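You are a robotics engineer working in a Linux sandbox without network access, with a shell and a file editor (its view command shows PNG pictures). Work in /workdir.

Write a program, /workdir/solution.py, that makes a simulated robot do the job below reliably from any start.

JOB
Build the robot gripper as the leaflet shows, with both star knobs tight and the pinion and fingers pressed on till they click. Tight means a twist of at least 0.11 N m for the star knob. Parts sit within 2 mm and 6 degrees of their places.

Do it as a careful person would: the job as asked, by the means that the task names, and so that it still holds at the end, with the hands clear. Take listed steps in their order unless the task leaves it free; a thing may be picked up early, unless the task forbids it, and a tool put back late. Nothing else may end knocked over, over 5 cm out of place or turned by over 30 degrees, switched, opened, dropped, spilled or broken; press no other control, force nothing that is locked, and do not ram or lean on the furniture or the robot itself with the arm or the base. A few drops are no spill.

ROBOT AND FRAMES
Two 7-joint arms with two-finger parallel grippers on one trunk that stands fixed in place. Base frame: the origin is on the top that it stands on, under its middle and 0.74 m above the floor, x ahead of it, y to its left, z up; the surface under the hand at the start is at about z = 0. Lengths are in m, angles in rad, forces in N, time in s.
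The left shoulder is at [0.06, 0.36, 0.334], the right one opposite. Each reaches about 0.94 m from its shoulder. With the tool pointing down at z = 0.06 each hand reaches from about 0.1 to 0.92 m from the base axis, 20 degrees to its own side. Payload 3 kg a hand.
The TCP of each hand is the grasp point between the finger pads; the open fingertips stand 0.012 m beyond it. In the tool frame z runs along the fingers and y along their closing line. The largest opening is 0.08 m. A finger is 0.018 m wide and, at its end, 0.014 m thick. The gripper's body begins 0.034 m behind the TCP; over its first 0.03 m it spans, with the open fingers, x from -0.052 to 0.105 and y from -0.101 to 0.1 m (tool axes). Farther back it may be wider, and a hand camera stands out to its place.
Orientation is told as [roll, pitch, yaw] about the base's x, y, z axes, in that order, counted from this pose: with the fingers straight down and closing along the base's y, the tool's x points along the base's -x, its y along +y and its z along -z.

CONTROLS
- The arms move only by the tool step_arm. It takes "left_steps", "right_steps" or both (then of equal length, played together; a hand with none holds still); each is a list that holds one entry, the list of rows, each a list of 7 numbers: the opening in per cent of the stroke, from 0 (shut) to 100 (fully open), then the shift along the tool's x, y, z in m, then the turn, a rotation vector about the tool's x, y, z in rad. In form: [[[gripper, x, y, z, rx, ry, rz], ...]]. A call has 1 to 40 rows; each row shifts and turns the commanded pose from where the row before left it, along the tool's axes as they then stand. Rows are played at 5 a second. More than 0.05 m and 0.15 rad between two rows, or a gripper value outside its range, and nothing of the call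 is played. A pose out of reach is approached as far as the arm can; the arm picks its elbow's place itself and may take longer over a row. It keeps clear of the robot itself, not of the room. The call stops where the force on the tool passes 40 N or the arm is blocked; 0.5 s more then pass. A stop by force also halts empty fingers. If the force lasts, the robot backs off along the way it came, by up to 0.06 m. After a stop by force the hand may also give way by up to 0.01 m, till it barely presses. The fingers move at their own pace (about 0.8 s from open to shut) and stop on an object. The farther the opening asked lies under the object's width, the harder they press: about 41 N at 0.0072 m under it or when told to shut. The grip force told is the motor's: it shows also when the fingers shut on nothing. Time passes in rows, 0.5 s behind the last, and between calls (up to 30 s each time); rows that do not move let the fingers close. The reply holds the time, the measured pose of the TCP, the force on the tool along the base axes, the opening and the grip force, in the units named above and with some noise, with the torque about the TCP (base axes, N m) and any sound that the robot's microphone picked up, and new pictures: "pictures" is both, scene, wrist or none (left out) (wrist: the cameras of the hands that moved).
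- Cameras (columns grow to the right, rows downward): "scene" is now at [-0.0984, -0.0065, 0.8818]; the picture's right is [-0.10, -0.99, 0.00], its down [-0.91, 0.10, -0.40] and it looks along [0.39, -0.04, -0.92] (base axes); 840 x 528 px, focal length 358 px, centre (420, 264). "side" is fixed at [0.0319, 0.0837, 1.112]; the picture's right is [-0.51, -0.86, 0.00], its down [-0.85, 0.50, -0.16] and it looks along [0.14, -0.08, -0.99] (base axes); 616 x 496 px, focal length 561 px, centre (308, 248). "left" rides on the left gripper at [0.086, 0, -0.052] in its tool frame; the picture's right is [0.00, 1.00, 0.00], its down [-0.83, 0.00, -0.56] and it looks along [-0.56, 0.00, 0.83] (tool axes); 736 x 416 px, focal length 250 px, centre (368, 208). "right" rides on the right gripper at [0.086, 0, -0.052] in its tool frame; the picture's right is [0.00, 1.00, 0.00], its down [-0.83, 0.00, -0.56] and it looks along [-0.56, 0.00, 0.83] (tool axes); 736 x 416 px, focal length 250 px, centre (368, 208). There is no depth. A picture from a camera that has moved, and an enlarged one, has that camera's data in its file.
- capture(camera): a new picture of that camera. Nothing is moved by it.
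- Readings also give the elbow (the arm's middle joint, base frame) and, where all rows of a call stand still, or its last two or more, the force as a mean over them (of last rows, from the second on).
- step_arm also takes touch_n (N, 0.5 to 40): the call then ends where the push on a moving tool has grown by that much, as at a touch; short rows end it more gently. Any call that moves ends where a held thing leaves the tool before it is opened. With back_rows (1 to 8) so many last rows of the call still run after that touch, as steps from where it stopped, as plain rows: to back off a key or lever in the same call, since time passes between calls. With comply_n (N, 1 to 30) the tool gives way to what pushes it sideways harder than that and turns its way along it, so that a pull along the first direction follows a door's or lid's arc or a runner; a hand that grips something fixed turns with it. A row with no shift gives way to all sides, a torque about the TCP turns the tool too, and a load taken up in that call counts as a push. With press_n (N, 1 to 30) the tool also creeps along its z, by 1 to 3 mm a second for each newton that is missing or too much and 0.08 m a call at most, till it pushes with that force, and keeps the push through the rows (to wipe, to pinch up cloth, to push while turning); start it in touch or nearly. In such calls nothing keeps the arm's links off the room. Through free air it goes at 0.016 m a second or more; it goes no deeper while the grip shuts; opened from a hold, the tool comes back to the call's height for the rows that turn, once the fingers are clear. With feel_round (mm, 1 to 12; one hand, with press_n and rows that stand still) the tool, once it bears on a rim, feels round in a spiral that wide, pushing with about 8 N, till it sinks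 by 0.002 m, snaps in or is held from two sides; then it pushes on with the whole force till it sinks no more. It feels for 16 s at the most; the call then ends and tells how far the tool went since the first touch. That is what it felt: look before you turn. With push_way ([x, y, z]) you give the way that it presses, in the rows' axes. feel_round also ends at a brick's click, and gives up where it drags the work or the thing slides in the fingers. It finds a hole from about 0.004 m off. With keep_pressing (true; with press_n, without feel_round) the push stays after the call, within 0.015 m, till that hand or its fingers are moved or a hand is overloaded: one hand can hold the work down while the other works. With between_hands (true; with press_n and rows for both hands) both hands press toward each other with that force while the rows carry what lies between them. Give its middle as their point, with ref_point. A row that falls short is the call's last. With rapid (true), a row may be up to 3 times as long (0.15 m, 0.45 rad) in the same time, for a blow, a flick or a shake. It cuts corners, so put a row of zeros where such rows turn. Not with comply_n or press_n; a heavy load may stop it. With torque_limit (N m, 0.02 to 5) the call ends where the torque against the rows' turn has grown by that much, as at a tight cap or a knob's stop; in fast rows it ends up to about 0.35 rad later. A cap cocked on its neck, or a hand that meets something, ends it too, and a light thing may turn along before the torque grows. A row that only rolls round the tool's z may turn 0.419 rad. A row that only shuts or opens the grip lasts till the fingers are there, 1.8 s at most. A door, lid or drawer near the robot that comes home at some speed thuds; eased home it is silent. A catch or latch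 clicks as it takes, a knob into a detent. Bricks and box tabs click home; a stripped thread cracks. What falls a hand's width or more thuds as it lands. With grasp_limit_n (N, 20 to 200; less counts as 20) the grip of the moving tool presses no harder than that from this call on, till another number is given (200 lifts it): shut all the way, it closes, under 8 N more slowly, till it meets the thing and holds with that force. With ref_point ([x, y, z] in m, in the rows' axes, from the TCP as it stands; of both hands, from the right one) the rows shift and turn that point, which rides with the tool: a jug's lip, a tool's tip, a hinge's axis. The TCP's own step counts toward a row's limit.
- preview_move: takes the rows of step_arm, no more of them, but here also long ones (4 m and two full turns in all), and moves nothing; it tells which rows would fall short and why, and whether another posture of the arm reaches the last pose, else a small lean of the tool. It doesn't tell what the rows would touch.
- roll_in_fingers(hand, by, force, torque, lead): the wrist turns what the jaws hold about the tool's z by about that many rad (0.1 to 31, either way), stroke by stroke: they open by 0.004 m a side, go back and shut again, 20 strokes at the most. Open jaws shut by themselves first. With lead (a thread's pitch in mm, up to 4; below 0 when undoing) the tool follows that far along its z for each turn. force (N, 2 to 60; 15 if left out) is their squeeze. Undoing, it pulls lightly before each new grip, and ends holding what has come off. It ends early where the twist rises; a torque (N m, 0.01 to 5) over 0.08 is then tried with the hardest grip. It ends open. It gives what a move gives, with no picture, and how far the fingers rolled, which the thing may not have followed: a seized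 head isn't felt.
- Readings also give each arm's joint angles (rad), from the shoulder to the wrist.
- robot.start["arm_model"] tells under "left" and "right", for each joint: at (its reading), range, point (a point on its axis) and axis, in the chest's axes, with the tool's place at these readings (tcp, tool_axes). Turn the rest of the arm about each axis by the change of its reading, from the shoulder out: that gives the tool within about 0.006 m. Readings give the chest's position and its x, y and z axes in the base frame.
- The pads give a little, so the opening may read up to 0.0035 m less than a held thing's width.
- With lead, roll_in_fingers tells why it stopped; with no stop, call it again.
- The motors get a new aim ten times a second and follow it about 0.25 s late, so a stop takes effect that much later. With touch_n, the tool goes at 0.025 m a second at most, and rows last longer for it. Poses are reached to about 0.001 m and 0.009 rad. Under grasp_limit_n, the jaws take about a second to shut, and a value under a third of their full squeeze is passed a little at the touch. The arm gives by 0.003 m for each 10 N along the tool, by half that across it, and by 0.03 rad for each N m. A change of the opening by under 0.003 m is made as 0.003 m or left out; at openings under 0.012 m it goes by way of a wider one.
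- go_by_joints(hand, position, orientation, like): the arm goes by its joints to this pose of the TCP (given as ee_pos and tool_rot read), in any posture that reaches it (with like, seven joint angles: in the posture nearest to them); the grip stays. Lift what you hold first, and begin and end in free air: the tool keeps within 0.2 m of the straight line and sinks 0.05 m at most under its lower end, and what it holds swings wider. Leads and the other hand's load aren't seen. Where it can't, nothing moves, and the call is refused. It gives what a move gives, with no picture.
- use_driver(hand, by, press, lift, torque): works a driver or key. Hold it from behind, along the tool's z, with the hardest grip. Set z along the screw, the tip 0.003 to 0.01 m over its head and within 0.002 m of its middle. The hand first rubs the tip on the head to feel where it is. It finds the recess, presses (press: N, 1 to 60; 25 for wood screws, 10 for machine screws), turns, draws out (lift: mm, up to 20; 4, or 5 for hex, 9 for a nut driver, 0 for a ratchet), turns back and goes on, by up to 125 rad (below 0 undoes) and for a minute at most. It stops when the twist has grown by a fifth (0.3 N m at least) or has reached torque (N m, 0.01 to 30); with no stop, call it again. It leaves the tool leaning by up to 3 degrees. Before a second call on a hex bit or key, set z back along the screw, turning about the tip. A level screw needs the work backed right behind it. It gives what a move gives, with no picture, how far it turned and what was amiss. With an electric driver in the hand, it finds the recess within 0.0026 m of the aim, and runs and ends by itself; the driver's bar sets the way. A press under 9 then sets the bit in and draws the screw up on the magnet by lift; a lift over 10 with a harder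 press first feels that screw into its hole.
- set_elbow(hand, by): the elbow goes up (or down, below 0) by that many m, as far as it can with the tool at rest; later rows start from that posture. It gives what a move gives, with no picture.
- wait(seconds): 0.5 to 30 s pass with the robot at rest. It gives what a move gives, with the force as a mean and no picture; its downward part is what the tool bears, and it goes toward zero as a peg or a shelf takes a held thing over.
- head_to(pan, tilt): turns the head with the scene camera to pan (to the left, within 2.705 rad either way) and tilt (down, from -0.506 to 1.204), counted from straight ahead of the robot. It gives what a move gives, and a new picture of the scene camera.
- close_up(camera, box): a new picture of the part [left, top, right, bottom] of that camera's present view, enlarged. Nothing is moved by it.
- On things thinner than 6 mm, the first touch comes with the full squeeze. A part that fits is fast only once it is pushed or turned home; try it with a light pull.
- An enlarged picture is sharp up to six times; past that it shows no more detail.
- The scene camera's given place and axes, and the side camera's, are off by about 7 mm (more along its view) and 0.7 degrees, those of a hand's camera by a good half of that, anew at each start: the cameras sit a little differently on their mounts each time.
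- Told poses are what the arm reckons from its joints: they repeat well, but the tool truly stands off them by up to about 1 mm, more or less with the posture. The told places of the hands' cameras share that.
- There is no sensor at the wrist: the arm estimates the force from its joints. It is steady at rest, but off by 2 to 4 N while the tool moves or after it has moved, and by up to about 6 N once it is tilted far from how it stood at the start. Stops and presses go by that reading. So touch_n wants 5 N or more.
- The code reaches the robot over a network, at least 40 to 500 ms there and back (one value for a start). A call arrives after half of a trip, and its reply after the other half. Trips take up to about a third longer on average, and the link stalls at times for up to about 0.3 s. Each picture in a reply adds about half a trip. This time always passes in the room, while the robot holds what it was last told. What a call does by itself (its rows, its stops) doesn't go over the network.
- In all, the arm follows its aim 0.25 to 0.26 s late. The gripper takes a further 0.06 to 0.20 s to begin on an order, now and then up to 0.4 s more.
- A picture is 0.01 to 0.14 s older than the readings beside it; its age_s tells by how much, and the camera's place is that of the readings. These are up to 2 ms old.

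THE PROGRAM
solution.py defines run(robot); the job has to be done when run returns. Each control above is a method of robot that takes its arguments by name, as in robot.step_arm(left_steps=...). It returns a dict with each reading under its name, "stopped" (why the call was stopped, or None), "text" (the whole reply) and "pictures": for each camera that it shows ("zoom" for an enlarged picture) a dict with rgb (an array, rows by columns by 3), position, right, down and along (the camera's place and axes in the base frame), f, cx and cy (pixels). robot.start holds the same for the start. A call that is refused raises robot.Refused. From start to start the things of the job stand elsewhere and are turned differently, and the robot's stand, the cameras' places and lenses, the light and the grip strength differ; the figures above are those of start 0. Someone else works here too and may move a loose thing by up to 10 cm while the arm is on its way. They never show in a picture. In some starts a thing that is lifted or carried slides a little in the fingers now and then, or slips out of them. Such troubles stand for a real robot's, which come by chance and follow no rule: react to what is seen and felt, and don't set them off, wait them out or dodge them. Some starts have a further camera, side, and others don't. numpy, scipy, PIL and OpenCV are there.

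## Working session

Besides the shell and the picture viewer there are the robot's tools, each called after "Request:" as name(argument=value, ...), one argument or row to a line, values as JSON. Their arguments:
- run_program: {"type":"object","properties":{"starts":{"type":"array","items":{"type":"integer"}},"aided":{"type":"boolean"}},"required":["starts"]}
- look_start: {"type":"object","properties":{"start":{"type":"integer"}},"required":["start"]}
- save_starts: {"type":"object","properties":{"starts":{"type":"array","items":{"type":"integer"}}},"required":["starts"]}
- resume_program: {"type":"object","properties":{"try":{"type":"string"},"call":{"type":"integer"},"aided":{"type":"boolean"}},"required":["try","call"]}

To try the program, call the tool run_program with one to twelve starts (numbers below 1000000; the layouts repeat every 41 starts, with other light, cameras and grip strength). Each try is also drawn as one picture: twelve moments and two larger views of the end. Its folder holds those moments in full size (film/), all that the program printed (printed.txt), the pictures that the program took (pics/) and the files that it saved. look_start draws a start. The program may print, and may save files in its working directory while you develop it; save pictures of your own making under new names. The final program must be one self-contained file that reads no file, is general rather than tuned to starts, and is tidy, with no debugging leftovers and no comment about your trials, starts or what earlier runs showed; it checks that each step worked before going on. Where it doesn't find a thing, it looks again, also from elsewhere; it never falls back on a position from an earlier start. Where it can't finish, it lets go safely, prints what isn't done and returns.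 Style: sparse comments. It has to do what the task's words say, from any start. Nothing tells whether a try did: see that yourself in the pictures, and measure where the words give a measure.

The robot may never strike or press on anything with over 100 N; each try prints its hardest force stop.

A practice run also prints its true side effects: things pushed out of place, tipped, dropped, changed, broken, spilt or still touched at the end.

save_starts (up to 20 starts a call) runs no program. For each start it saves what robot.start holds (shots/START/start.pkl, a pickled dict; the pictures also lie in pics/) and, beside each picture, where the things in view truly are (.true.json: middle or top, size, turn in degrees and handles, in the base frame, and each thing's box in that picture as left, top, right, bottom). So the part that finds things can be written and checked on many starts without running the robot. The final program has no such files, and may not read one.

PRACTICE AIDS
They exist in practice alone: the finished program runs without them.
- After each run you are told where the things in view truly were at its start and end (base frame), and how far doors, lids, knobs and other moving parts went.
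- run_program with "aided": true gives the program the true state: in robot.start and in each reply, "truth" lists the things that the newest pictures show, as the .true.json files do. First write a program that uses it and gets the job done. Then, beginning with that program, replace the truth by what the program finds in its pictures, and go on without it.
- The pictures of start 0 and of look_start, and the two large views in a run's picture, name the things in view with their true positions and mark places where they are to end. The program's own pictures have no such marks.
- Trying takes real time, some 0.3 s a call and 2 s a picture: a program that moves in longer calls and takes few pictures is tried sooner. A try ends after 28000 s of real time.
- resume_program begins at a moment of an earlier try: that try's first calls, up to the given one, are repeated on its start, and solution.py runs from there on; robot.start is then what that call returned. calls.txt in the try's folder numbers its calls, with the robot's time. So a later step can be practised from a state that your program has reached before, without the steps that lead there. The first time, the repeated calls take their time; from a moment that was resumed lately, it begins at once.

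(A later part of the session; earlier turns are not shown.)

```bash
cd /workdir; cat src/20_fit.py src/30_kin.py
```

```text
# ---------------------------------------------------------------- fitting models to pictures

class View:
    """A picture, its camera's true pose (x right, y down, z along) and the shapes that screen things in it."""

    def __init__(self, picture, mount=np.zeros(6), tool=None, screens=()):
        self.rgb, self.tool, self.screens = picture["rgb"], tool, list(screens)
        self.told = pose(picture["position"], Rotation.from_matrix(
            np.c_[picture["right"], picture["down"], picture["along"]]).as_matrix())
        self.f, self.c = picture["f"], np.array([picture["cx"], picture["cy"]]) - 0.5
        self.size = np.array(self.rgb.shape[1::-1])
        self.lab = cv2.cvtColor(cv2.GaussianBlur(self.rgb.astype(np.float32) / 255, (0, 0), 0.9), cv2.COLOR_RGB2LAB)
        self.remount(mount)

    def remount(self, mount):
        self.T = nudge(self.told, mount)
        self.eye = self.T[:3, 3]

    def project(self, P):
        Q = (np.asarray(P) - self.eye) @ self.T[:3, :3]
        return self.c + self.f * Q[..., :2] / np.maximum(Q[..., 2:], 1e-3)

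    def ground(self, uv, z=0.0):
        """Where the rays through these pixels meet the height z."""
        q = (np.asarray(uv, float) - self.c) / self.f
        D = q[..., :1] * self.T[:3, 0] + q[..., 1:] * self.T[:3, 1] + self.T[:3, 2]
        return self.eye + D * (z - self.eye[2]) / np.minimum(D[..., 2:], -1e-3)

    def scale(self, P):
        """Pixels per metre at P."""
        return self.f / np.maximum((np.asarray(P) - self.eye) @ self.T[:3, 2], 1e-3)

    def shows(self, uv, margin=0.0):
        return ((uv > margin) & (uv < self.size - 1 - margin)).all(-1)

    def edges(self, shape, T, margin=4):
        """The model's visible samples: index, pixel, direction across the edge and weight."""
        idx = shape.outline(T, self.eye, self.screens)
        P = put(T, shape.P[idx])
        uv = self.project(P)
        along = self.project(P + 1e-4 * shape.tangent[idx] @ T[:3, :3].T) - uv
        weight = shape.length[idx] * np.minimum(1, np.linalg.norm(along, axis=1) / (1e-4 * self.scale(P)))
        keep = self.shows(uv, margin)
        return idx[keep], uv[keep], (unit(along)[:, ::-1] * [1, -1])[keep], weight[keep]


class Match:
    """The picture edges found within reach of a model's edges."""

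    def __init__(self, view, shape, T, reach):
        idx, uv, normal, weight = view.edges(shape, T)
        self.view, self.total, self.px = view, weight.sum(), float(view.scale(put(T, shape.middle)))
        window = max(reach * self.px, 1.5)
        s = np.arange(-math.ceil(window) - 2, math.ceil(window) + 2.1, 0.5)
        strength = np.zeros((len(idx), len(s) - 2))
        if len(idx):
            line = uv[:, None] + s[:, None] * normal[:, None]
            side = (normal[:, ::-1] * [1, -1])[:, None]
            colour = sum(cv2.remap(view.lab, (line + k * side).astype(np.float32), None, cv2.INTER_CUBIC,
                                   borderMode=cv2.BORDER_REPLICATE) for k in (-1.5, 0, 1.5)) / 3
            strength = np.linalg.norm(colour[:, 2:] - colour[:, :-2], axis=2)
        a, b, c, s = strength[:, :-2], strength[:, 1:-1], strength[:, 2:], s[2:-2]
        merit = np.where((b >= a) & (b > c) & (np.abs(s) <= window + 0.5), b / (b + 2) * np.exp(-(s / window) ** 2), 0)
        rows, k = np.arange(len(idx)), merit.argmax(1)
        a, b, c = a[rows, k], b[rows, k], c[rows, k]
        shift = s[k] + 0.25 * (a - c) / np.minimum(a - 2 * b + c, -1e-6)
        ok = (merit[rows, k] > 0) & (b > 0.45)
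        self.idx, self.P, self.normal = idx[ok], shape.P[idx[ok]], normal[ok]
        self.level = ((uv * normal).sum(1) + shift)[ok]
        self.weight = (weight * b ** 2 / (b ** 2 + 1))[ok]

    def errors(self, T):
        return ((self.view.project(put(T, self.P)) * self.normal).sum(1) - self.level) / self.px

    def support(self, T, tolerance=0.15 * MM):
        return float(self.weight @ np.exp(-(self.errors(T) / max(tolerance, 0.8 / self.px)) ** 2))


def solve(errors, weight, x, sigma, tolerance, rounds=3):
    """Robust least squares, with x held near 0 by a prior of that sigma."""
    free = np.flatnonzero(sigma)
    for _ in range(rounds):
        e = errors(x)
        J = np.stack([(errors(x + 1e-6 * (np.arange(len(x)) == i)) - e) / 1e-6 for i in free], 1)
        w = weight / (1 + (e / tolerance) ** 2) ** 2 / (0.25 * MM) ** 2
        prior = 1 / np.asarray(sigma)[free] ** 2
        x = x.copy()
        x[free] -= np.linalg.solve(J.T * w @ J + np.diag(prior), J.T @ (w * e) + prior * x[free])
    return x


def refine(views, shape, T0, sigma, start=None, reaches=(0.9, 0.5, 0.3, 0.2)):
    """The pose near T0 that best fits the edges, and the share of the model's edges that it explains."""
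    x = np.zeros(6) if start is None else offset(T0, start) * (np.asarray(sigma) > 0)
    for reach in np.array(reaches) * MM:
        found = [Match(v, shape, nudge(T0, x), reach) for v in views]
        weight = np.concatenate([m.weight for m in found])
        if len(weight) < 10:
            return T0, 0.0
        tolerance = max(reach * 0.6, 0.7 / min(m.px for m in found))
        x = solve(lambda y: np.concatenate([m.errors(nudge(T0, y)) for m in found]), weight, x, sigma, tolerance)
    T = nudge(T0, x)
    return T, sum(m.support(T) for m in found) / sum(m.total for m in found)


def edge_maps(view, grain, P):
    """Edge strength in 8 directions, on a copy of the picture with pixels of about that grain."""
    k = min(1.0, 1 / (grain * float(view.scale(P))))
    lab = cv2.resize(view.lab, None, fx=k, fy=k, interpolation=cv2.INTER_AREA)
    gx, gy = cv2.Sobel(lab, -1, 1, 0) / 8, cv2.Sobel(lab, -1, 0, 1) / 8
    raw = np.array([np.linalg.norm(gx * math.cos(a) + gy * math.sin(a), axis=2) for a in np.arange(8) * PI / 8])
    net = np.maximum(raw - 0.7 * np.roll(raw, 4, 0), 0)
    return np.pad(net / (net + 2.5), ((0, 0), (1, 1), (1, 1))), k


def sweep(view, shape, T0, ranges, grain=0.5 * MM, keep=3):
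    """Tries a grid of nudges of T0 and gives the best few distinct poses."""
    idx, uv, normal, weight = view.edges(shape, T0, margin=-20)
    if len(idx) < 10:
        return []
    pick = np.searchsorted(np.cumsum(weight), (np.arange(260) + 0.5) / 260 * weight.sum())
    P, uv, normal = shape.P[idx[pick]], uv[pick], normal[pick]
    maps, k = edge_maps(view, grain, put(T0, shape.middle))
    J = np.stack([view.project(put(nudge(T0, d), P)) - uv for d in np.eye(6) * 1e-4]) * 1e4 * k
    steps = 1.5 / np.maximum(np.sqrt((J ** 2).sum(2).mean(1)), 1e-6)
    axes = [np.linspace(-r, r, 2 * math.ceil(r / s) + 1) for r, s in zip(ranges, steps)]
    grid = np.stack(np.meshgrid(*axes, indexing="ij"), -1).reshape(-1, 6).astype(np.float32)
    way = np.round(np.arctan2(normal[:, 1], normal[:, 0]) * 8 / PI).astype(int) % 8
    base, J = ((uv + 0.5) * k + 1).astype(np.float32), J.astype(np.float32)
    score = np.concatenate([
        maps[way, np.clip((base[:, 1] + g @ J[..., 1]).astype(np.int32), 0, maps.shape[1] - 1),
             np.clip((base[:, 0] + g @ J[..., 0]).astype(np.int32), 0, maps.shape[2] - 1)].mean(1)
        for g in np.array_split(grid, len(grid) // 2000 + 1)])
    best = []
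    while len(best) < keep and score.max() > (0.8 * best[0][0] if best else 0):
        i = score.argmax()
        best.append((score[i], nudge(T0, grid[i].astype(float))))
        score[(np.abs(grid - grid[i]) <= 1.6 * steps).all(1)] = 0
    return [T for _, T in best]


def locate(view, shape, T0, ranges, sigma, grain=0.5 * MM):
    fits = [refine([view], shape, T0, sigma, T) for T in sweep(view, shape, T0, ranges, grain)]
    return max(fits, key=lambda f: f[1], default=(T0, 0.0))



def hand_eye(views, shape, T0):
    """A camera's error of mounting, and the pose of a thing on the table that it saw from several sides."""
    found = []
    for view in views:
        T, quality = locate(view, shape, T0, (0.016, 0.016, 0.004, 0, 0, 0.06), (0.02, 0.02, 0.006, 0.02, 0.02, 0.1),
                            grain=1.2 * MM)
        T, quality = locate(view, shape, T, (0.002, 0.002, 0.002, 0, 0, 0.01), (0.01, 0.01, 0.006, 0.02, 0.02, 0.05))
        note("  calibration view", round(quality, 2), np.round(offset(T0, T) * 1000, 1))  #DEV
        if quality > 0.45:
            found.append(Match(view, shape, T, 0.2 * MM))
    if len(found) < 3:
        return None

    def errors(x):
        return np.concatenate([m.errors(m.view.T @ inv(nudge(m.view.told, x[6:])) @ nudge(T0, x[:6])) for m in found])

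    x, sigma = np.zeros(12), [0.05, 0.05, 0, 0, 0, 0.3] + [0.005] * 3 + [0.01] * 3
    for tolerance in (0.05, 0.003, 0.001):
        x = solve(errors, np.concatenate([m.weight for m in found]) / 20, x, sigma, tolerance)
    note("  mount", np.round(x[6:] * 1000, 2), "residual", np.round(np.median(np.abs(errors(x))) * 1000, 3))  #DEV
    return (x[6:], nudge(T0, x[:6])) if np.median(np.abs(errors(x))) < 0.5 * MM else None

# ---------------------------------------------------------------- the arms

DH = [(0, 0.334, 0), (0, 0, -PI / 2), (0, 0.316, PI / 2), (0.0825, 0, PI / 2),
      (-0.0825, 0.384, -PI / 2), (0, 0, PI / 2), (0.088, 0, PI / 2)]
FLANGE = pose((0, 0, 0.2072), rz(3 * PI / 4))
FOOT = {"left": np.array([0.06, 0.36, 0.0]), "right": np.array([0.06, -0.36, 0.0])}
SIGN = {"left": np.array([-1, 1, -1, -1, -1, -1, -1]), "right": np.array([1, 1, 1, -1, 1, -1, 1])}
ZERO = np.array([0, 0, 0, 0, 0, PI, PI / 4])
LOW = np.array([-2.862, -1.728, -2.862, -3.037, -2.862, 0.018, -2.862])
HIGH = np.array([2.862, 1.728, 2.862, -0.105, 2.862, 3.717, 2.862])


def joint_frame(k, q):
    a, d, alpha = DH[k]
    c, s, ca, sa = np.cos(q), np.sin(q), math.cos(alpha), math.sin(alpha)
    T = np.zeros(np.shape(q) + (4, 4))
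    T[..., 0, 0], T[..., 0, 1], T[..., 0, 3] = c, -s, a
    T[..., 1, 0], T[..., 1, 1], T[..., 1, 2], T[..., 1, 3] = s * ca, c * ca, -sa, -sa * d
    T[..., 2, 0], T[..., 2, 1], T[..., 2, 2], T[..., 2, 3] = s * sa, c * sa, ca, ca * d
    T[..., 3, 3] = 1
    return T


def chain(hand, Q):
    """The frames of links 1 to 7 and of the tool, for postures Q."""
    frames = [pose(FOOT[hand])]
    for k in range(7):
        frames.append(frames[-1] @ joint_frame(k, np.asarray(Q)[..., k]))
    return frames[1:] + [frames[-1] @ FLANGE]


def postures(hand, T, q7=np.linspace(-2.8, 2.8, 113), margin=0.03):
    """All postures that reach the tool pose T, one family member for each angle of the last joint."""
    T6 = T @ inv(FLANGE) @ np.linalg.inv(joint_frame(6, q7))
    w = T6[:, :3, 3] - FOOT[hand] - [0, 0, DH[0][1]]
    upper, fore = math.hypot(0.316, 0.0825), math.hypot(0.384, 0.0825)
    with np.errstate(invalid="ignore"):
        q4 = np.arccos((upper ** 2 + fore ** 2 - (w ** 2).sum(1)) / (2 * upper * fore))
        q4 -= PI + math.atan2(0.0825, 0.316) + math.atan2(0.0825, 0.384)
        # The shoulder as seen from links 5 and 6.
        sx = 0.0825 - 0.0825 * np.cos(q4) - 0.316 * np.sin(q4)
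        sz = -0.384 - 0.316 * np.cos(q4) + 0.0825 * np.sin(q4)
        v = -np.einsum("nji,nj->ni", T6[:, :3, :3], w)
        q5 = np.arcsin(v[:, 2] / sx)
    found = []
    for a5 in (q5, wrap(PI - q5)):
        q6 = (np.arctan2(sz, sx * np.cos(a5)) - np.arctan2(v[:, 1], v[:, 0]) + 1) % (2 * PI) - 1
        R3 = (T6[:, :3, :3] @ np.swapaxes(joint_frame(3, q4) @ joint_frame(4, a5) @ joint_frame(5, q6), 1, 2)[:, :3, :3])
        for s in (1, -1):
            q1 = np.arctan2(s * R3[:, 1, 2], s * R3[:, 0, 2])
            q3 = np.arctan2(s * R3[:, 2, 1], -s * R3[:, 2, 0])
            found.append(np.c_[q1, s * np.arccos(np.clip(R3[:, 2, 2], -1, 1)), q3, q4, a5, q6, q7])
    Q = np.vstack(found)
    return Q[((Q > LOW + margin) & (Q < HIGH - margin)).all(1)]
```

```bash
cd /workdir; cat src/35_balls.py src/40_space.py src/50_arm.py
```

```text
def beads(n, a, b, r):
    return [(*p, r) for p in np.linspace(a, b, n)]


LINKS = [np.array(b) * MM for b in (
    beads(3, (0, 0, -170), (0, 0, -60), 58) + beads(2, (0, 0, 0), (0, -70, 0), 61),
    beads(2, (0, 0, 0), (0, 0, 70), 61) + beads(3, (0, -60, 0), (0, -170, 0), 59),
    beads(2, (0, 0, -100), (30, 20, -50), 60) + beads(2, (82, 0, 0), (82, 55, 0), 58),
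    beads(2, (0, 0, 0), (0, 0, 55), 58) + beads(2, (-55, 50, 20), (-82, 100, 0), 60),
    beads(2, (0, 0, -225), (0, 35, -185), 57) + beads(4, (0, 72, -145), (0, 92, -50), 38)
    + beads(2, (0, 25, 0), (0, 75, 0), 56),
    beads(2, (0, 0, 5), (44, 8, 8), 53) + beads(2, (88, -12, 0), (88, 36, 0), 48),
    [(0, 0, 75, 48), (42, 42, 82, 32), (-42, -42, 82, 32)])]
LINK_BALLS = {"right": LINKS,
              "left": [b * ([1, 1, -1, 1] if k % 2 else [1, -1, 1, 1]) for k, b in enumerate(LINKS[:6])] + LINKS[6:]}
PALM_BALLS = np.array(beads(11, (0, -84, -52), (0, 84, -52), 19) + beads(8, (0, -80, -76), (0, 80, -76), 24)
                      + beads(6, (0, -74, -98), (0, 74, -98), 29)
                      + [(-36, 0, -62, 22), (92, 0, -70, 23), (62, 0, -92, 22), (38, 0, -104, 22)]) * MM
JAW_BALLS = np.array([(x, y, 8, 4) for x in (-5.3, 0, 5.3) for y in (3.8, 10.2)]
                     + [(-2.5, 7.5, 0, 7.5), (2.5, 7.5, 0, 7.5), (0, 15, -11, 9.5), (0, 19, -25, 11)]) * MM
BASE_BALLS = np.array([(0, 0, 20, 72), (0, 0, 85, 62), (-55, 0, 50, 80), (-100, 35, 20, 60), (-100, -35, 20, 60)]) * MM


def carried(T, balls):
    """Balls (x, y, z, r) that ride with the frames T, in the base frame."""
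    P = balls[:, :3] @ np.swapaxes(T[..., :3, :3], -1, -2) + T[..., None, :3, 3]
    return np.concatenate([P, np.broadcast_to(balls[:, 3:], P.shape[:-1] + (1,))], -1)


def hand_balls(opening):
    jaw = JAW_BALLS + [0, opening / 2, 0, 0]
    return np.vstack([PALM_BALLS, jaw, jaw * [1, -1, 1, 1]])


def arm_balls(hand, Q, tool):
    return [carried(F, b) for F, b in zip(chain(hand, Q), LINK_BALLS[hand] + [tool])]


# ---------------------------------------------------------------- keeping clear

def box(T, x0, x1, y0, y1, z0, z1):
    """A box in the frame T, as its own frame and half its size."""
    low, high = np.array([x0, y0, z0]) * MM, np.array([x1, y1, z1]) * MM
    return T @ pose((low + high) / 2), (high - low) / 2


def filling(boxes):
    """Balls that cover these boxes."""
    balls = []
    for T, half in boxes:
        r = max(half.min(), 5 * MM)
        axes = [np.linspace(-1, 1, math.ceil(1.5 * max(h - r, 0) / r) + 1) * max(h - r, 0) for h in half]
        balls += [(*put(T, p), 1.2 * r) for p in itertools.product(*axes)]
    return np.array(balls).reshape(-1, 4)


def ball_gap(A, B):
    d = (A[..., :3] ** 2).sum(-1)[..., None] + (B[..., :3] ** 2).sum(-1)[..., None, :]
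    d -= 2 * A[..., :3] @ np.swapaxes(B[..., :3], -1, -2)
    return (np.sqrt(np.maximum(d, 0)) - A[..., 3:] - B[..., None, :, 3]).min((-1, -2))


def strain(hand, Q):
    """How awkward the postures Q are."""
    slack = np.minimum(Q - LOW, HIGH - Q)
    return (0.25 * Q[..., 2] ** 2 + 0.2 * Q[..., 4] ** 2 + 0.1 * Q[..., 0] ** 2 + 0.01 * Q[..., 6] ** 2
            + (np.maximum(0.35 - slack, 0) ** 2).sum(-1) * 8 + np.maximum(Q[..., 3] + 0.9, 0) ** 2 * 6)


class Space:
    """The room around one arm whose tool fills the given balls."""

    def __init__(self, hand, tool, boxes, balls):
        self.hand, self.tool, self.balls = hand, tool, balls
        frames = np.array([inv(T) for T, _ in boxes])
        self.axes, self.origin = frames[:, :3, :3].reshape(-1, 3), frames[:, :3, 3].ravel()
        self.half = np.concatenate([half for _, half in boxes])
        self.base = carried(pose(FOOT[hand]), BASE_BALLS)

    def gap(self, B):
        q = (np.abs(B[..., :3] @ self.axes.T + self.origin) - self.half).reshape(B.shape[:-1] + (-1, 3))
        gap = (np.sqrt((np.maximum(q, 0) ** 2).sum(-1).min(-1)) - B[..., 3]).min(-1)
        floor = (B[..., 2] - B[..., 3]).min(-1) + 0.5 * MM
        return np.where(floor < 0, floor, np.minimum(gap, ball_gap(B, self.balls)))

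    def tool_room(self, poses):
        B = carried(np.asarray(poses), self.tool)
        return np.minimum(self.gap(B), ball_gap(B, self.base) - 10 * MM)

    def arm_room(self, Q):
        links = arm_balls(self.hand, Q, self.tool)
        wrist = np.concatenate(links[4:], -2)
        column = np.concatenate([np.broadcast_to(self.base, Q.shape[:-1] + self.base.shape), links[0], links[1]], -2)
        own = np.minimum(ball_gap(wrist, column) - 10 * MM, ball_gap(links[7], links[4][..., :5, :]))
        return np.minimum(own, self.gap(np.concatenate(links[1:7], -2) + [0, 0, 0, 10 * MM]))

    def room(self, Q):
        return np.minimum(self.arm_room(Q), self.tool_room(chain(self.hand, Q)[7]))

    def stance(self, poses):
        """The cost and first posture of the best way to pass through these tool poses, or None."""
        families = [postures(self.hand, T, margin=0.05) for T in poses]
        if not all(len(f) for f in families):
            return None
        order = np.argsort(strain(self.hand, families[-1]))
        for some in (order[:12], order[12::3]):
            steps = [families[-1][some]]
            cost = np.zeros(len(some))
            for family in families[-2::-1]:
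                d = np.linalg.norm(steps[-1][:, None] - family, axis=2)
                cost += np.where(d.min(1) < 0.8, 0, np.inf)
                steps.append(family[d.argmin(1)])
            Q = np.array(steps)
            if len(some):
                room = self.arm_room(Q).min(0)
                cost += strain(self.hand, Q).max(0) + np.where(room > 0, np.maximum(1 - room / 0.03, 0) ** 2, np.inf)
                if cost.min() < np.inf:
                    return float(cost.min()), Q[-1, cost.argmin()]
        return None

    def hubs(self, ends):
        """Postures to pass by: spread over the table with the tool down, and around both ends."""
        rng = np.random.default_rng(0)
        folds = [(-0.75, -2.75), (-0.3, -2.5), (0.1, -2.3), (-0.45, -2.15), (0.15, -1.8), (-0.9, -2.4)]
        nodes = [(q1, q2, 0, q4, 0, q2 - q4, q7) for q1 in np.arange(-2, 2.1, 0.5) for q2, q4 in folds
                 for q7 in (ends[0][6], ends[1][6], (ends[0][6] + ends[1][6]) / 2)]
        for q in ends:
            T = chain(self.hand, q)[7]
            for shift in [(0, 0, 0.05), (0, 0, 0.12), (0, 0, 0.22), (0.1, 0, 0.05), (-0.1, 0, 0.1), (0.15, 0, 0.15)]:
                family = postures(self.hand, pose(shift) @ T)
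                nodes += list(family[np.argsort(np.linalg.norm(family - q, axis=1))[:1]])
            nodes += list(q + rng.normal(0, 0.25, (25, 7)))
        Q = np.clip(nodes, LOW + 0.05, HIGH - 0.05)
        return Q[(self.room(Q) > 0.02) & (chain(self.hand, Q)[7][:, 2, 3] > 0.1)]

    def route(self, q0, q1):
        """Postures to go by from q0 to q1 with room to spare, or None."""
        room = np.minimum(self.room(np.array([q0, q1])) - MM, 0.015)

        def passable(a, b):
            Q = np.linspace(a, b, 3 + int(np.abs(a - b) @ [30, 30, 25, 25, 15, 12, 8]))
            near = [np.linalg.norm(Q - q, axis=1) for q in (q0, q1)]
            need = np.minimum(0.015, np.minimum(room[0] + 0.03 * near[0], room[1] + 0.03 * near[1]))
            height = chain(self.hand, Q)[7][:, 2, 3]
            return (height.min() > min(height[0], height[-1], 0.1) - 0.02
                    and all((self.room(Q[k::4]) > need[k::4]).all() for k in (2, 0, 1, 3) if k < len(Q)))

        if passable(q0, q1):
            return [q1]
        nodes = np.vstack([q0, q1, self.hubs((q0, q1))])
        places = chain(self.hand, nodes)[7][:, :3, 3]
        cost = 0.3 + cdist(nodes * [1, 1, 1, 1, 0.6, 0.6, 0.3], nodes * [1, 1, 1, 1, 0.6, 0.6, 0.3]) + 2 * cdist(places, places)
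        cost[0, 1] = cost[1, 0] = np.inf
        known = set()
        for _ in range(700):
            before = dijkstra(cost, indices=1, return_predecessors=True)[1]
            if before[0] < 0:
                break
            path = [0]
            while path[-1] != 1:
                path.append(before[path[-1]])
            for a, b in zip(path, path[1:]):
                if (a, b) not in known and not passable(nodes[a], nodes[b]):
                    cost[a, b] = cost[b, a] = np.inf
                    break
                known.add((a, b))
            else:
                return list(nodes[path[1:]])
        return None


# ---------------------------------------------------------------- driving an arm

class Trouble(Exception):
    """A step did not go as it should."""


class Link:
    """The robot and its latest readings."""

    def __init__(self, robot):
        self.robot, self.now = robot, robot.start

    def call(self, control, **arguments):
        try:
            reply = getattr(self.robot, control)(**arguments)
        except self.robot.Refused as refusal:
            note("REFUSED", control, str(refusal))  #DEV
            raise Trouble(f"{control} was refused ({refusal})") from None
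        if "left_ee_pos" in reply:
            self.now = reply
        trace(control, arguments, reply)  #DEV
        return reply


class Arm:
    def __init__(self, link, hand):
        self.link, self.hand = link, hand
        self.opening, self.mount = self.width, np.zeros(6)
        self.load, self.hold, self.aim = None, None, self.T
        picture = link.now["pictures"].get(hand) or link.call("capture", camera=hand)["pictures"][hand]
        self.lens = View(picture)
        self.camera = inv(self.T) @ self.lens.told

    def read(self, name):
        return np.array(self.link.now[f"{self.hand}_{name}"], float)

    @property
    def T(self):
        return pose(self.read("ee_pos"), Rotation.from_euler("xyz", self.read("tool_rot")).as_matrix() @ DOWN)

    @property
    def q(self):
        return SIGN[self.hand] * self.read("joint angles") + ZERO

    @property
    def width(self):
        return float(self.read("grip_width"))

    def play(self, poses, **options):
        """Plays one row for each of these poses, and keeps track of the commanded pose."""
        for k in range(0, len(poses), 40):
            path = [self.aim] + poses[k:k + 40]
            rows = [[min(self.opening / 0.08, 1) * 100, *offset(a, b).tolist()] for a, b in zip(path, path[1:])]
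            reply = self.link.call("step_arm", **{f"{self.hand}_steps": [rows]}, **options)
            self.aim = self.T if reply["stopped"] or "press_n" in options else path[-1]
            note("   rows", len(rows), "miss", np.round(offset(path[-1], self.T) * 1000, 1), "F", self.read("contact_force"), "w", self.width)  #DEV
            if reply["stopped"]:
                break
        return reply

    def line(self, A, B, pace):
        d = offset(A, B)
        n = max(1, math.ceil(max(dist(d[:3]) / pace, dist(d[3:]) / min(5 * pace, 0.14))))
        return [nudge(A, d * k / n) for k in range(1, n + 1)]

    def glide(self, T, pace=0.025, **options):
        """A straight move, at that pace in m a row."""
        return self.play(self.line(self.aim, T, pace), **options)

    def settle(self, T, pace=0.015, **options):
        """A straight move whose last row is large enough to get past the arm's dead band."""
        near = nudge(lifted(T, 1.5 * MM), (0, 0, 0, 0, 0, 0.012))
        return self.play(self.line(self.aim, near, pace) + [near, T], **options)

    def jaws(self, opening, **options):
        self.opening = opening
        return self.play([self.aim] * 2, **options)

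    def swing(self, q):
        T = chain(self.hand, q)[7]
        reply = self.link.call("go_by_joints", hand=self.hand, position=T[:3, 3].tolist(),
                               orientation=Rotation.from_matrix(T[:3, :3] @ DOWN).as_euler("xyz").tolist(),
                               like=((q - ZERO) * SIGN[self.hand]).tolist())
        self.aim = self.T if reply["stopped"] else T
        note("   swing", self.hand, np.round(q, 2), "miss", np.round(np.abs(self.q - q).max(), 3), np.round(dist(self.T[:3, 3], T[:3, 3]) * 1000, 1), reply["stopped"] or "")  #DEV
        return reply

    def jaw_shapes(self):
        return [(JAW, self.T @ pose(R=rz(a)) @ pose((0, self.width / 2, 0))) for a in (0, PI)]

    def look(self, points, margin=0.004, screens=()):
        """An enlarged picture of these points."""
        self.lens.told = self.T @ self.camera
        self.lens.remount(self.mount)
        return View(zoom(self.link, self.hand, self.lens, points, margin), self.mount, self.T,
                    self.jaw_shapes() + list(screens))


def zoom(link, camera, lens, points, margin):
    uv = np.clip(lens.project(points), 0, lens.size)
    half = (uv.max(0) - uv.min(0)) / 2 + margin * lens.scale(np.mean(points, 0))
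    size = np.round(lens.size * np.clip((2 * half / lens.size).max(), 1 / 6, 1)).astype(int)
    corner = np.clip((uv.max(0) + uv.min(0) - size) / 2, 0, lens.size - size).astype(int)
    return link.call("close_up", camera=camera, box=[*corner.tolist(), *(corner + size).tolist()])["pictures"]["zoom"]
```

```bash
cd /workdir; cat src/60_rig.py dev/x0.py dev/x1.py dev/hooks.py dev/lib.py build.py truth.py dev/t9.py
```

```text
# ---------------------------------------------------------------- the table and the two arms

PARKED = {"left": np.array([0.9, -0.7, 0, -2.5, 0, 1.8, 0.8]), "right": np.array([-0.9, -0.7, 0, -2.5, 0, 1.8, 0.8])}
MAST = [box(at(), -110, 80, -50, 50, 0, 115), box(at(), -160, 22, -40, 40, 115, 1000)]
RISE = 0.07


class Thing:
    def __init__(self, kind, T):
        self.kind, self.shape, self.T = kind, SHAPES[kind], T
        self.members = [(kind, np.eye(4))]

    def boxes(self, T=None):
        T = self.T if T is None else T
        return [box(T @ seat, *b) for kind, seat in self.members for b in BULK[kind]]

    def points(self, T=None):
        corners = list(itertools.product(*zip(self.shape.low, self.shape.high)))
        return put(self.T if T is None else T, corners)

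    @property
    def middle(self):
        return put(self.T, self.shape.middle)

    def take_in(self, kind, seat):
        self.members.append((kind, seat))
        self.shape = merged([(SHAPES[k], S) for k, S in self.members])


class Rig:
    def __init__(self, robot):
        self.link = Link(robot)
        self.arms = [Arm(self.link, hand) for hand in HANDS]
        self.things, self.furniture = [], list(MAST)

    def other(self, arm):
        return self.arms[arm is self.arms[0]]

    def space(self, arm, opening=None, load=None, skip=(), parked=False):
        """The room for an arm with that opening and load, the other arm being where it is or parked."""
        tool = hand_balls(arm.opening if opening is None else opening)
        if load is not None:
            tool = np.vstack([tool, load])
        other = self.other(arm)
        balls = arm_balls(other.hand, PARKED[other.hand] if parked else other.q, hand_balls(0.08))
        balls = np.vstack(balls + [carried(pose(FOOT[other.hand]), BASE_BALLS)]) + [0, 0, 0, 10 * MM]
        held = [a.load for a in self.arms]
        boxes = [b for t in self.things if t not in skip and t not in held for b in t.boxes()]
        return Space(arm.hand, tool, boxes + self.furniture, balls)

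    def travel(self, arm, q):
        load = arm.load and filling(arm.load.boxes(arm.hold))
        route = self.space(arm, load=load).route(arm.q, q)
        if route is None:
            raise Trouble(f"the {arm.hand} arm finds no free way")
        for via in route:
            pieces = math.ceil((np.abs(via - arm.q) / [1.0, 1.0, 1.2, 1.2, 1.6, 1.6, 6]).max())
            for step in np.linspace(arm.q, via, pieces + 1)[1:]:
                if arm.swing(step)["stopped"]:
                    raise Trouble(f"the {arm.hand} arm was stopped on its way")

    def park(self, arm):
        if dist(arm.q, PARKED[arm.hand]) > 0.2:
            self.travel(arm, PARKED[arm.hand])

    def engage(self, arm, q):
        self.park(self.other(arm))
        self.travel(arm, q)

    def viewpoints(self, arm, P, height, yaws):
        """(cost, posture, yaw) for upright poses of the hand from which its camera sees P."""
        space, found = self.space(arm, parked=True), []
        for yaw in yaws:
            T = pose(P + UP * height, rz(yaw) @ DOWN) @ pose((0.35 * height - 0.07, 0, 0))
            stance = space.tool_room(T) > 0.015 and space.stance([T])
            if stance:
                found.append((*stance, yaw))
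        return found

    def calibrate(self, arm, thing):
        options = self.viewpoints(arm, thing.middle, 0.11, np.arange(12) * PI / 6)
        sets = list(itertools.combinations(options, 4))
        if not sets:
            raise Trouble(f"the {arm.hand} hand can't look round the {thing.kind}")
        best = min(sets, key=lambda s: sum(o[0] for o in s) + 2 * abs(sum(np.exp(1j * o[2]) for o in s)))
        views = []
        for _, q, _ in sorted(best, key=lambda o: o[1][6], reverse=bool(arm.q[6] > 0)):
            self.engage(arm, q)
            views.append(arm.look(thing.points(), 0.012))
        result = hand_eye(views, thing.shape, thing.T)
        if result is None:
            raise Trouble(f"the {thing.kind} wasn't where it had been seen")
        arm.mount, thing.T = result
NAMES = {"gripper body": "body", "servo": "servo", "slotted cover": "cover", "toothed rack": "rack", "spacer": "spacer",
         "finger tip": "tip", "pinion": "pinion", "star knob": "knob", "gripper finger": "finger"}


def from_truth(rig, truth):
    for t in truth:
        c, yaw = np.array(t["centre"]), math.radians(t["yaw"])
        if t["name"] in NAMES:
            kind = NAMES[t["name"]]
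            R = rz(yaw)
            if kind == "finger" and t["tilt"] > 45: R = rz(yaw) @ turn((0, math.radians(t["tilt"]), 0))
            T = pose(c - R @ SHAPES[kind].middle, R)
            if t["tilt"] < 5: T[2, 3] = 0.012 * (kind == "cover")
            rig.things.append(Thing(kind, T))
        elif t["name"] == "leaflet":
            F = pose((c[0], c[1], 0), rz(yaw))
            for s in (0, PI):
                rig.furniture.append(box(F @ at(yaw=s) @ pose((0, -0.0965, 0), turn((-math.radians(20), 0, 0))), -210, 210, 0, 4, 0, 282))
        else:
            sx, sy, _ = np.array(t["size"]) * 500
            rig.furniture.append(box(pose((c[0], c[1], 0), rz(yaw)), -sx, sx, -sy, sy, 0, t["foot_top_z"][1] * 1000))


def tool_at(x, y, z, yaw):
    return at(x, y, z, yaw) @ pose(R=DOWN)


SPEC = {  # grips, width, seats, height where contact begins above the seat
    "servo": ([tool_at(0, 0, 38, a) for a in (0, PI)], 20, 27),
    "pinion": ([tool_at(0, 0, 13, PI / 16 + k * PI / 8) for k in range(16)], 26.2, 8),
    "rack": ([tool_at(30, 0, 30.5, a) for a in (0, PI)], 7, 16),
    "spacer": ([tool_at(0, 0, 20, k * PI / 8) for k in range(16)], 12, 30),
    "cover": ([tool_at(0, 0, 10, a) for a in (0, PI)], 56, 18),
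    "knob": ([tool_at(0, 0, 15, k * PI / 3) for k in range(6)], 18.4, 7),
    "finger": ([tool_at(0, 0, 28.6, a) for a in (0, PI)], 14, 12),
    "tip": ([tool_at(0, 0, 22, a + PI / 2) for a in (0, PI)], 14.7, 24)}
SPINS = {"pinion": 16, "spacer": 16, "knob": 6, "tip": 2, "cover": 2}


def lane(space, T, rise):
    path = [lifted(T, h) for h in np.linspace(rise, 0, 6)]
    room = space.tool_room(path).min()
    stance = room > 0.001 and space.stance([path[0], path[-1]])
    return stance and (stance[0] + 2 * max(1 - room / 0.015, 0) ** 2, stance[1])


def plan(rig, kind, seat, body, arms):
    grips, width, depth = SPEC[kind]
    best = None
    for arm in arms:
        for thing in [t for t in rig.things if t.kind == kind]:
            sp = rig.space(arm, (width + 12) * MM, skip=[thing], parked=True)
            sb = rig.space(arm, (width + 8) * MM, skip=[thing, body], parked=True)
            n = SPINS.get(kind, 1)
            for G in grips:
                a = lane(sp, thing.T @ G, RISE)
                if not a: continue
                for k in range(n):
                    S = seat @ at(yaw=2 * PI * k / n)
                    if abs(math.sin(heading(S @ G))) > 0.3 and kind not in ("tip", "knob"): continue
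                    b = lane(sb, body.T @ S @ G, depth * MM + 0.05)
                    if b:
                        c = a[0] + b[0] + 0.1 * dist(a[1], b[1])
                        if best is None or c < best[0]: best = (c, arm, thing, G, S, a[1], b[1])
    return best


def mm(x): return np.round(np.asarray(x) * 1000, 2)


def on_table(view, thing, reach=0.004):
    up = thing.T[:3, :3].T @ UP
    if up[2] > 0.99:
        spin = 0 if thing.kind == "spacer" else 0.06
        return locate(view, thing.shape, thing.T, (reach, reach, 0, 0, 0, spin), (0.01, 0.01, 0.0003, 0, 0, 3 * spin))
    return locate(view, thing.shape, thing.T, (0, reach, reach, 0.06, 0, 0), (0.002, 0.01, 0.01, 0.2, 0.02, 0.02))


def both(steep, low, thing):
    spin = 0 if thing.kind == "spacer" else 1
    T1, q1 = locate(low, thing.shape, thing.T, (0.0015, 0.001, 0, 0, 0, 0), (0.003, 0.003, 0, 0, 0, 0.05 * spin))
    found = [Match(steep, thing.shape, thing.T, 2e-4), Match(low, thing.shape, T1, 2e-4)]
    x = solve(lambda y: np.concatenate([m.errors(nudge(thing.T, y)) for m in found]), np.concatenate([m.weight / m.weight.sum() * 20 for m in found]), np.zeros(6), (0.01, 0.01, 0.001, 0, 0, 0.05 * spin), 0.002)
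    say("  low", round(q1, 2), mm(offset(thing.T, T1)), "joint", mm(x), "z", mm(nudge(thing.T, x)[2, 3]))
    return nudge(thing.T, x)


def see_held(arm, view, zs=0.0):
    thing = arm.load
    spin = 0 if thing.kind == "spacer" else 1
    return locate(view, thing.shape, arm.T @ arm.hold, (0.0015, 0.0015, zs, 0, 0, 0), (0.002, 0.002, zs, 0.003, 0.003, 0.03 * spin))


def pick(rig, arm, thing, G, width, q, **kw):
    if abs(arm.opening - (width + 12) * MM) > MM: arm.jaws((width + 12) * MM)
    rig.engage(arm, q)
    steep = arm.look(thing.points())
    T, quality = on_table(steep, thing)
    snap("pick_" + thing.kind, steep, [(thing.shape, T)])
    say("pick", thing.kind, arm.hand, round(quality, 2), mm(offset(thing.T, T)))
    thing.T = T
    arm.play(arm.line(arm.aim, lifted(T @ G, 0.04), 0.02) + arm.line(lifted(T @ G, 0.04), T @ G, 0.015))
    low = arm.look(thing.points(), 0.002)
    thing.T = both(steep, low, thing)
    snap("low_" + thing.kind, low, [(thing.shape, thing.T)])
    arm.jaws(0.0, **kw)
    arm.load, arm.hold = thing, inv(arm.T) @ thing.T
    view = arm.look(thing.points(), 0.002)
    Th, qh = see_held(arm, view)
    snap("shut_" + thing.kind, view, [(thing.shape, Th)])
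    say("  width", arm.width, "shut", round(qh, 2), mm(offset(thing.T, Th)), "hold", mm(offset(inv(G), inv(arm.T) @ Th)))
    arm.hold = inv(arm.T) @ Th
    arm.glide(lifted(arm.aim, RISE))


def state(arm, body, S):
    return f"off {np.round(offset(body.T @ S, arm.T @ arm.hold) * 1000, 1)} F {arm.read('contact_force')} M {arm.read('ft_torque')} w {arm.width}"


def bring(rig, kind, seat, body, arms=None, **kw):
    c, arm, thing, G, S, qa, qb = plan(rig, kind, seat, body, arms or rig.arms)
    grips, width, depth = SPEC[kind]
    pick(rig, arm, thing, G, width, qa, **kw)
    rig.travel(arm, qb)
    view = arm.look(thing.points(arm.T @ arm.hold), 0.002)
    Th, qh = see_held(arm, view, 0.001)
    snap("held_" + kind, view, [(thing.shape, Th)])
    say("  held", round(qh, 2), mm(offset(arm.T @ arm.hold, Th)))
    if dist(offset(arm.T @ arm.hold, Th)[:3]) > 0.0018: arm.hold = inv(arm.T) @ Th
    steep = arm.look(body.points(), 0.0, [(thing.shape, arm.T @ arm.hold)])
    T, q = on_table(steep, body)
    snap("steep_" + kind, steep, [(body.shape, T)])
    say("  body", round(q, 2), mm(offset(body.T, T)))
    if q > 0.3: body.T = T
    arm.settle(lifted(body.T @ S, (depth + 4) * MM) @ inv(arm.hold))
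    low = arm.look(body.points(), 0.0, [(thing.shape, arm.T @ arm.hold)])
    if kind != "cover": body.T = both(steep, low, body)
    snap("near_" + kind, low, [(body.shape, body.T)])
    arm.settle(lifted(body.T @ S, (depth + 2) * MM) @ inv(arm.hold))
    say("  over", state(arm, body, S))
    return arm, thing, S


def sink(arm, body, S, end, pace=0.001, touch=12):
    depth = SPEC[arm.load.kind][2]
    for dx in (0, 1.2, -1.2, 2.4, -2.4):
        side = pose(arm.T[:3, 0] * dx * MM)
        if dx: arm.settle(side @ lifted(body.T @ S, (depth + 2) * MM) @ inv(arm.hold))
        r = arm.glide(side @ lifted(body.T @ S, end * MM) @ inv(arm.hold), pace, touch_n=touch)
        say("  in", dx, state(arm, body, S), bool(r["stopped"]))
        if offset(body.T @ S, arm.T @ arm.hold)[2] < (max(end, 0) + 2.5) * MM: return r
        snap("blocked", arm.look(arm.load.points(arm.T @ arm.hold), 0.01), [(arm.load.shape, arm.T @ arm.hold)])
    raise Trouble("blocked")


def tell(r):
    return " | ".join(l for l in r["text"].splitlines() if not l.startswith(("left_", "right_", "time", "chest", "head pan", "left joints", "right joints")))[:330]


def leave(rig, arm, body, S, width, rise=0.07):
    thing = arm.load
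    arm.jaws((width + 8) * MM)
    assert arm.width > (width + 6) * MM
    arm.load = None
    rig.things.remove(thing)
    arm.aim = arm.T
    arm.glide(lifted(arm.aim, rise))
    view = arm.look(body.points(), 0, [(thing.shape, body.T @ S)])
    body.T, qb = on_table(view, body, 0.003)
    view.screens[-1] = (body.shape, body.T)
    spin = 0 if thing.kind == "spacer" else 1
    T, q = locate(view, thing.shape, body.T @ S, (0.002, 0.002, 0.004, 0, 0, 0.1 * spin * (thing.kind in ("knob", "pinion"))), (0.002, 0.002, 0.005, 0.03, 0.03, 0.2 * spin))
    snap("left_" + thing.kind, view, [(thing.shape, T)])
    say("  left", thing.kind, round(qb, 2), round(q, 2), mm(offset(body.T @ S, T)))
    body.take_in(thing.kind, S)
def run(robot):
    rig = Rig(robot)
    from_truth(rig, robot.start["truth"])
    body = [t for t in rig.things if t.kind == "body"][0]
    for arm in rig.arms: rig.park(arm)
    for arm in rig.arms:
        rig.calibrate(arm, body)
        say("mount", mm(arm.mount), mm(body.T[:3, 3]), heading(body.T))
    arm, thing, S = bring(rig, "servo", at(-10, 0, 4), body)
    sink(arm, body, S, 8.5, 0.0015)
    leave(rig, arm, body, S, 20)
    arm, thing, S = bring(rig, "pinion", at(0, 0, 38), body)
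    r = arm.glide(lifted(body.T @ S, -0.002) @ inv(arm.hold), 0.001, touch_n=6)
    say("  in", state(arm, body, S), tell(r))
    for f in (10, 16, 22, 30):
        r = arm.play([arm.aim] * 8, press_n=f)
        say("  press", f, state(arm, body, S), tell(r))
        if "click" in r["text"]: break
    leave(rig, arm, body, S, 26)
    for seat in (at(0, -19, 30), at(0, 19, 30, PI)):
        arm, thing, S = bring(rig, "rack", seat, body)
        sink(arm, body, S, -0.5)
        leave(rig, arm, body, S, 7)
    for seat in (at(64, 0, 30), at(-64, 0, 30)):
        arm, thing, S = bring(rig, "spacer", seat, body)
        sink(arm, body, S, 0.5, 0.0015)
        leave(rig, arm, body, S, 12)
    arm, thing, S = bring(rig, "cover", at(0, 0, 48), body)
    sink(arm, body, S, 0)
    leave(rig, arm, body, S, 56)
    arm, thing, S = bring(rig, "knob", at(64, 0, 53), body)
    r = arm.glide(lifted(body.T @ S, 0.002) @ inv(arm.hold), 0.0007, touch_n=5)
    say("  in", state(arm, body, S), tell(r))
    pickle.dump(dict(hand=arm.hand, hold=arm.hold, S=S, body=body.T, mounts=[a.mount for a in rig.arms], members=body.members), open("state.pkl", "wb"))
    say("knob set")
    for k in range(3):
        r = rig.link.call("roll_in_fingers", hand=arm.hand, by=31, force=15, torque=0.15, lead=0.8)
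        say(" roll", state(arm, body, S), tell(r))
        snap("roll", arm.look(body.points()), [(body.shape, body.T)])
        if "twist" in r["text"]: break
    leave(rig, arm, body, S, 22)


import os, pickle, time as _time, json as _json
np.set_printoptions(precision=3, suppress=True, linewidth=200)
_LOG = open("log.txt", "w") if not os.path.exists("/workdir/dev/OFFLINE_" + str(os.getpid())) else None
_S = {"calls": 0, "t": 0.0, "pic": 0, "truth": []}


def note(*a):
    line = " ".join(str(x) for x in a)
    if _LOG:
        _LOG.write(f"[{_S['calls']} t{_S['t']:.0f}] {line}\n"); _LOG.flush()


def say(*a):
    note(*a); print(f"[{_S['calls']}]", *a)


def trace(control, arguments, reply):
    _S["calls"] += 1
    _S["t"] = reply.get("time", _S["t"])
    if reply.get("truth"): _S["truth"] = reply["truth"]
    if control not in ("close_up", "capture"):
        extra = [l for l in reply["text"].splitlines() if not l.startswith(("left_", "right_", "time", "chest", "head pan", "left joints", "right joints"))]
        extra = " | ".join(extra)
        if extra.strip(): note("      >", control, {k: v for k, v in arguments.items() if not k.endswith("steps") and k not in ("like", "position", "orientation")}, extra[:500])


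def snap(name, view, items):
    im = view.rgb[..., ::-1].copy()
    for k, (shape, T) in enumerate(items):
        idx, uv, n, w = view.edges(shape, T, margin=0)
        for p in uv[::2]:
            cv2.circle(im, (int(round(p[0] * 16)), int(round(p[1] * 16))), 12, [(0, 255, 0), (255, 0, 255), (255, 255, 0), (0, 255, 255)][k % 4], -1, cv2.LINE_AA, 4)
    if view.tool is not None: im = im[::-1, ::-1]
    cv2.imwrite(f"s{_S['calls']:04d}_{name}.jpg", im, [cv2.IMWRITE_JPEG_QUALITY, 90])
    pickle.dump(dict(told=view.told, T=view.T, f=view.f, c=view.c, tool=view.tool, poses=[T for _, T in items]), open(f"s{_S['calls']:04d}_{name}.pkl", "wb"))
import glob, sys
sys.path.insert(0,'/workdir/dev')
for _f in sorted(glob.glob('/workdir/src/[0-9]*.py')):
    exec(compile(open(_f).read(),_f,'exec'))
from util import load
def draw(view, items, scale=1.0, flip=True, others=None):
    im=cv2.resize(view.rgb[...,::-1].copy(),None,fx=scale,fy=scale,interpolation=cv2.INTER_CUBIC)
    for k,(shape,T) in enumerate(items):
        oth=[o for o in items if o[1] is not T] if others is None else others
        idx,uv,n,w=view.edges(shape,T,margin=0)
        for p in (uv+0.5)*scale-0.5:
            cv2.circle(im,(int(round(p[0]*16)),int(round(p[1]*16))),14,[(0,255,0),(255,0,255),(255,255,0),(0,255,255)][k%4],-1,cv2.LINE_AA,4)
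    return im[::-1,::-1].copy() if flip else im
def sheet(ims,cols,out):
    h=max(i.shape[0] for i in ims); w=max(i.shape[1] for i in ims)
    M=np.zeros(((len(ims)+cols-1)//cols*h,cols*w,3),np.uint8)
    for k,i in enumerate(ims): M[k//cols*h:k//cols*h+i.shape[0],k%cols*w:k%cols*w+i.shape[1]]=i
    cv2.imwrite(out,M)
np.set_printoptions(precision=3,suppress=True,linewidth=160)
def note(*a): print(*a)
def snap(*a,**k): pass
import pickle, json
def snapview(path):
    """View from a snap's pkl + the raw picture (found by camera pose)."""
    d=pickle.load(open(path,'rb')); import os
    for f in glob.glob(os.path.dirname(path)+'/pics/*.json'):
        if f.endswith('true.json'): continue
        c=json.load(open(f))
        if abs(c['f']-d['f'])<0.06 and dist(c['position'],d['told'][:3,3])<1.5e-4 and abs(c['cx']-0.5-d['c'][0])<0.6 and abs(c['cy']-0.5-d['c'][1])<0.6:
            v=View(load(f[:-5]),offset(d['told'],d['T']),d['tool']); return v,d['poses']
"""build.py [final] [extra files]: concatenates src into solution.py"""
import glob, sys
final = 'final' in sys.argv
text = ''.join(open(f).read() for f in sorted(glob.glob('/workdir/src/[0-9]*.py')))
if final:
    text = ''.join(l for l in text.splitlines(True) if '#DEV' not in l)
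else:
    text += open('/workdir/dev/hooks.py').read()
    for f in sys.argv[1:]:
        text += '\n\n' + open(f).read()
compile(text, 'solution.py', 'exec')
open('/workdir/solution.py', 'w').write(text)
print(len(text.splitlines()), 'lines')
import json, glob, pickle, numpy as np
def things(s):
    out=[]
    for f in sorted(glob.glob(f'/workdir/shots/{s}/pics/*.true.json')):
        for t in json.load(open(f))['things']:
            if not any(o['name']==t['name'] and o['centre']==t['centre'] for o in out): out.append(t)
    return out
def start(s): return pickle.load(open(f'/workdir/shots/{s}/start.pkl','rb'))
from lib import *
sys.path.insert(0,'/workdir')
from truth import *
import time
exec(open('x0.py').read())
def trace(*a): pass
class R:
    Refused=KeyError
    def __init__(s,n): s.start=start(n)
for s in (3,9,12,14,23,25,28,31,37):
    rig=Rig(R(s)); from_truth(rig,things(s)); body=rig.things[0]; out=[]
    for kind,seat in [('servo',at(-10,0,4)),('pinion',at(0,0,38)),('rack',at(0,-19,30)),('rack',at(0,19,30,PI)),('spacer',at(64,0,30)),('spacer',at(-64,0,30)),('cover',at(0,0,48)),('knob',at(64,0,53)),('knob',at(-64,0,53))]:
        p=plan(rig,kind,seat,body,rig.arms); out.append(p and (round(float(p[0]),1),p[1].hand[0]))
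        if p: rig.things.remove(p[2])
    print(s,out)
```

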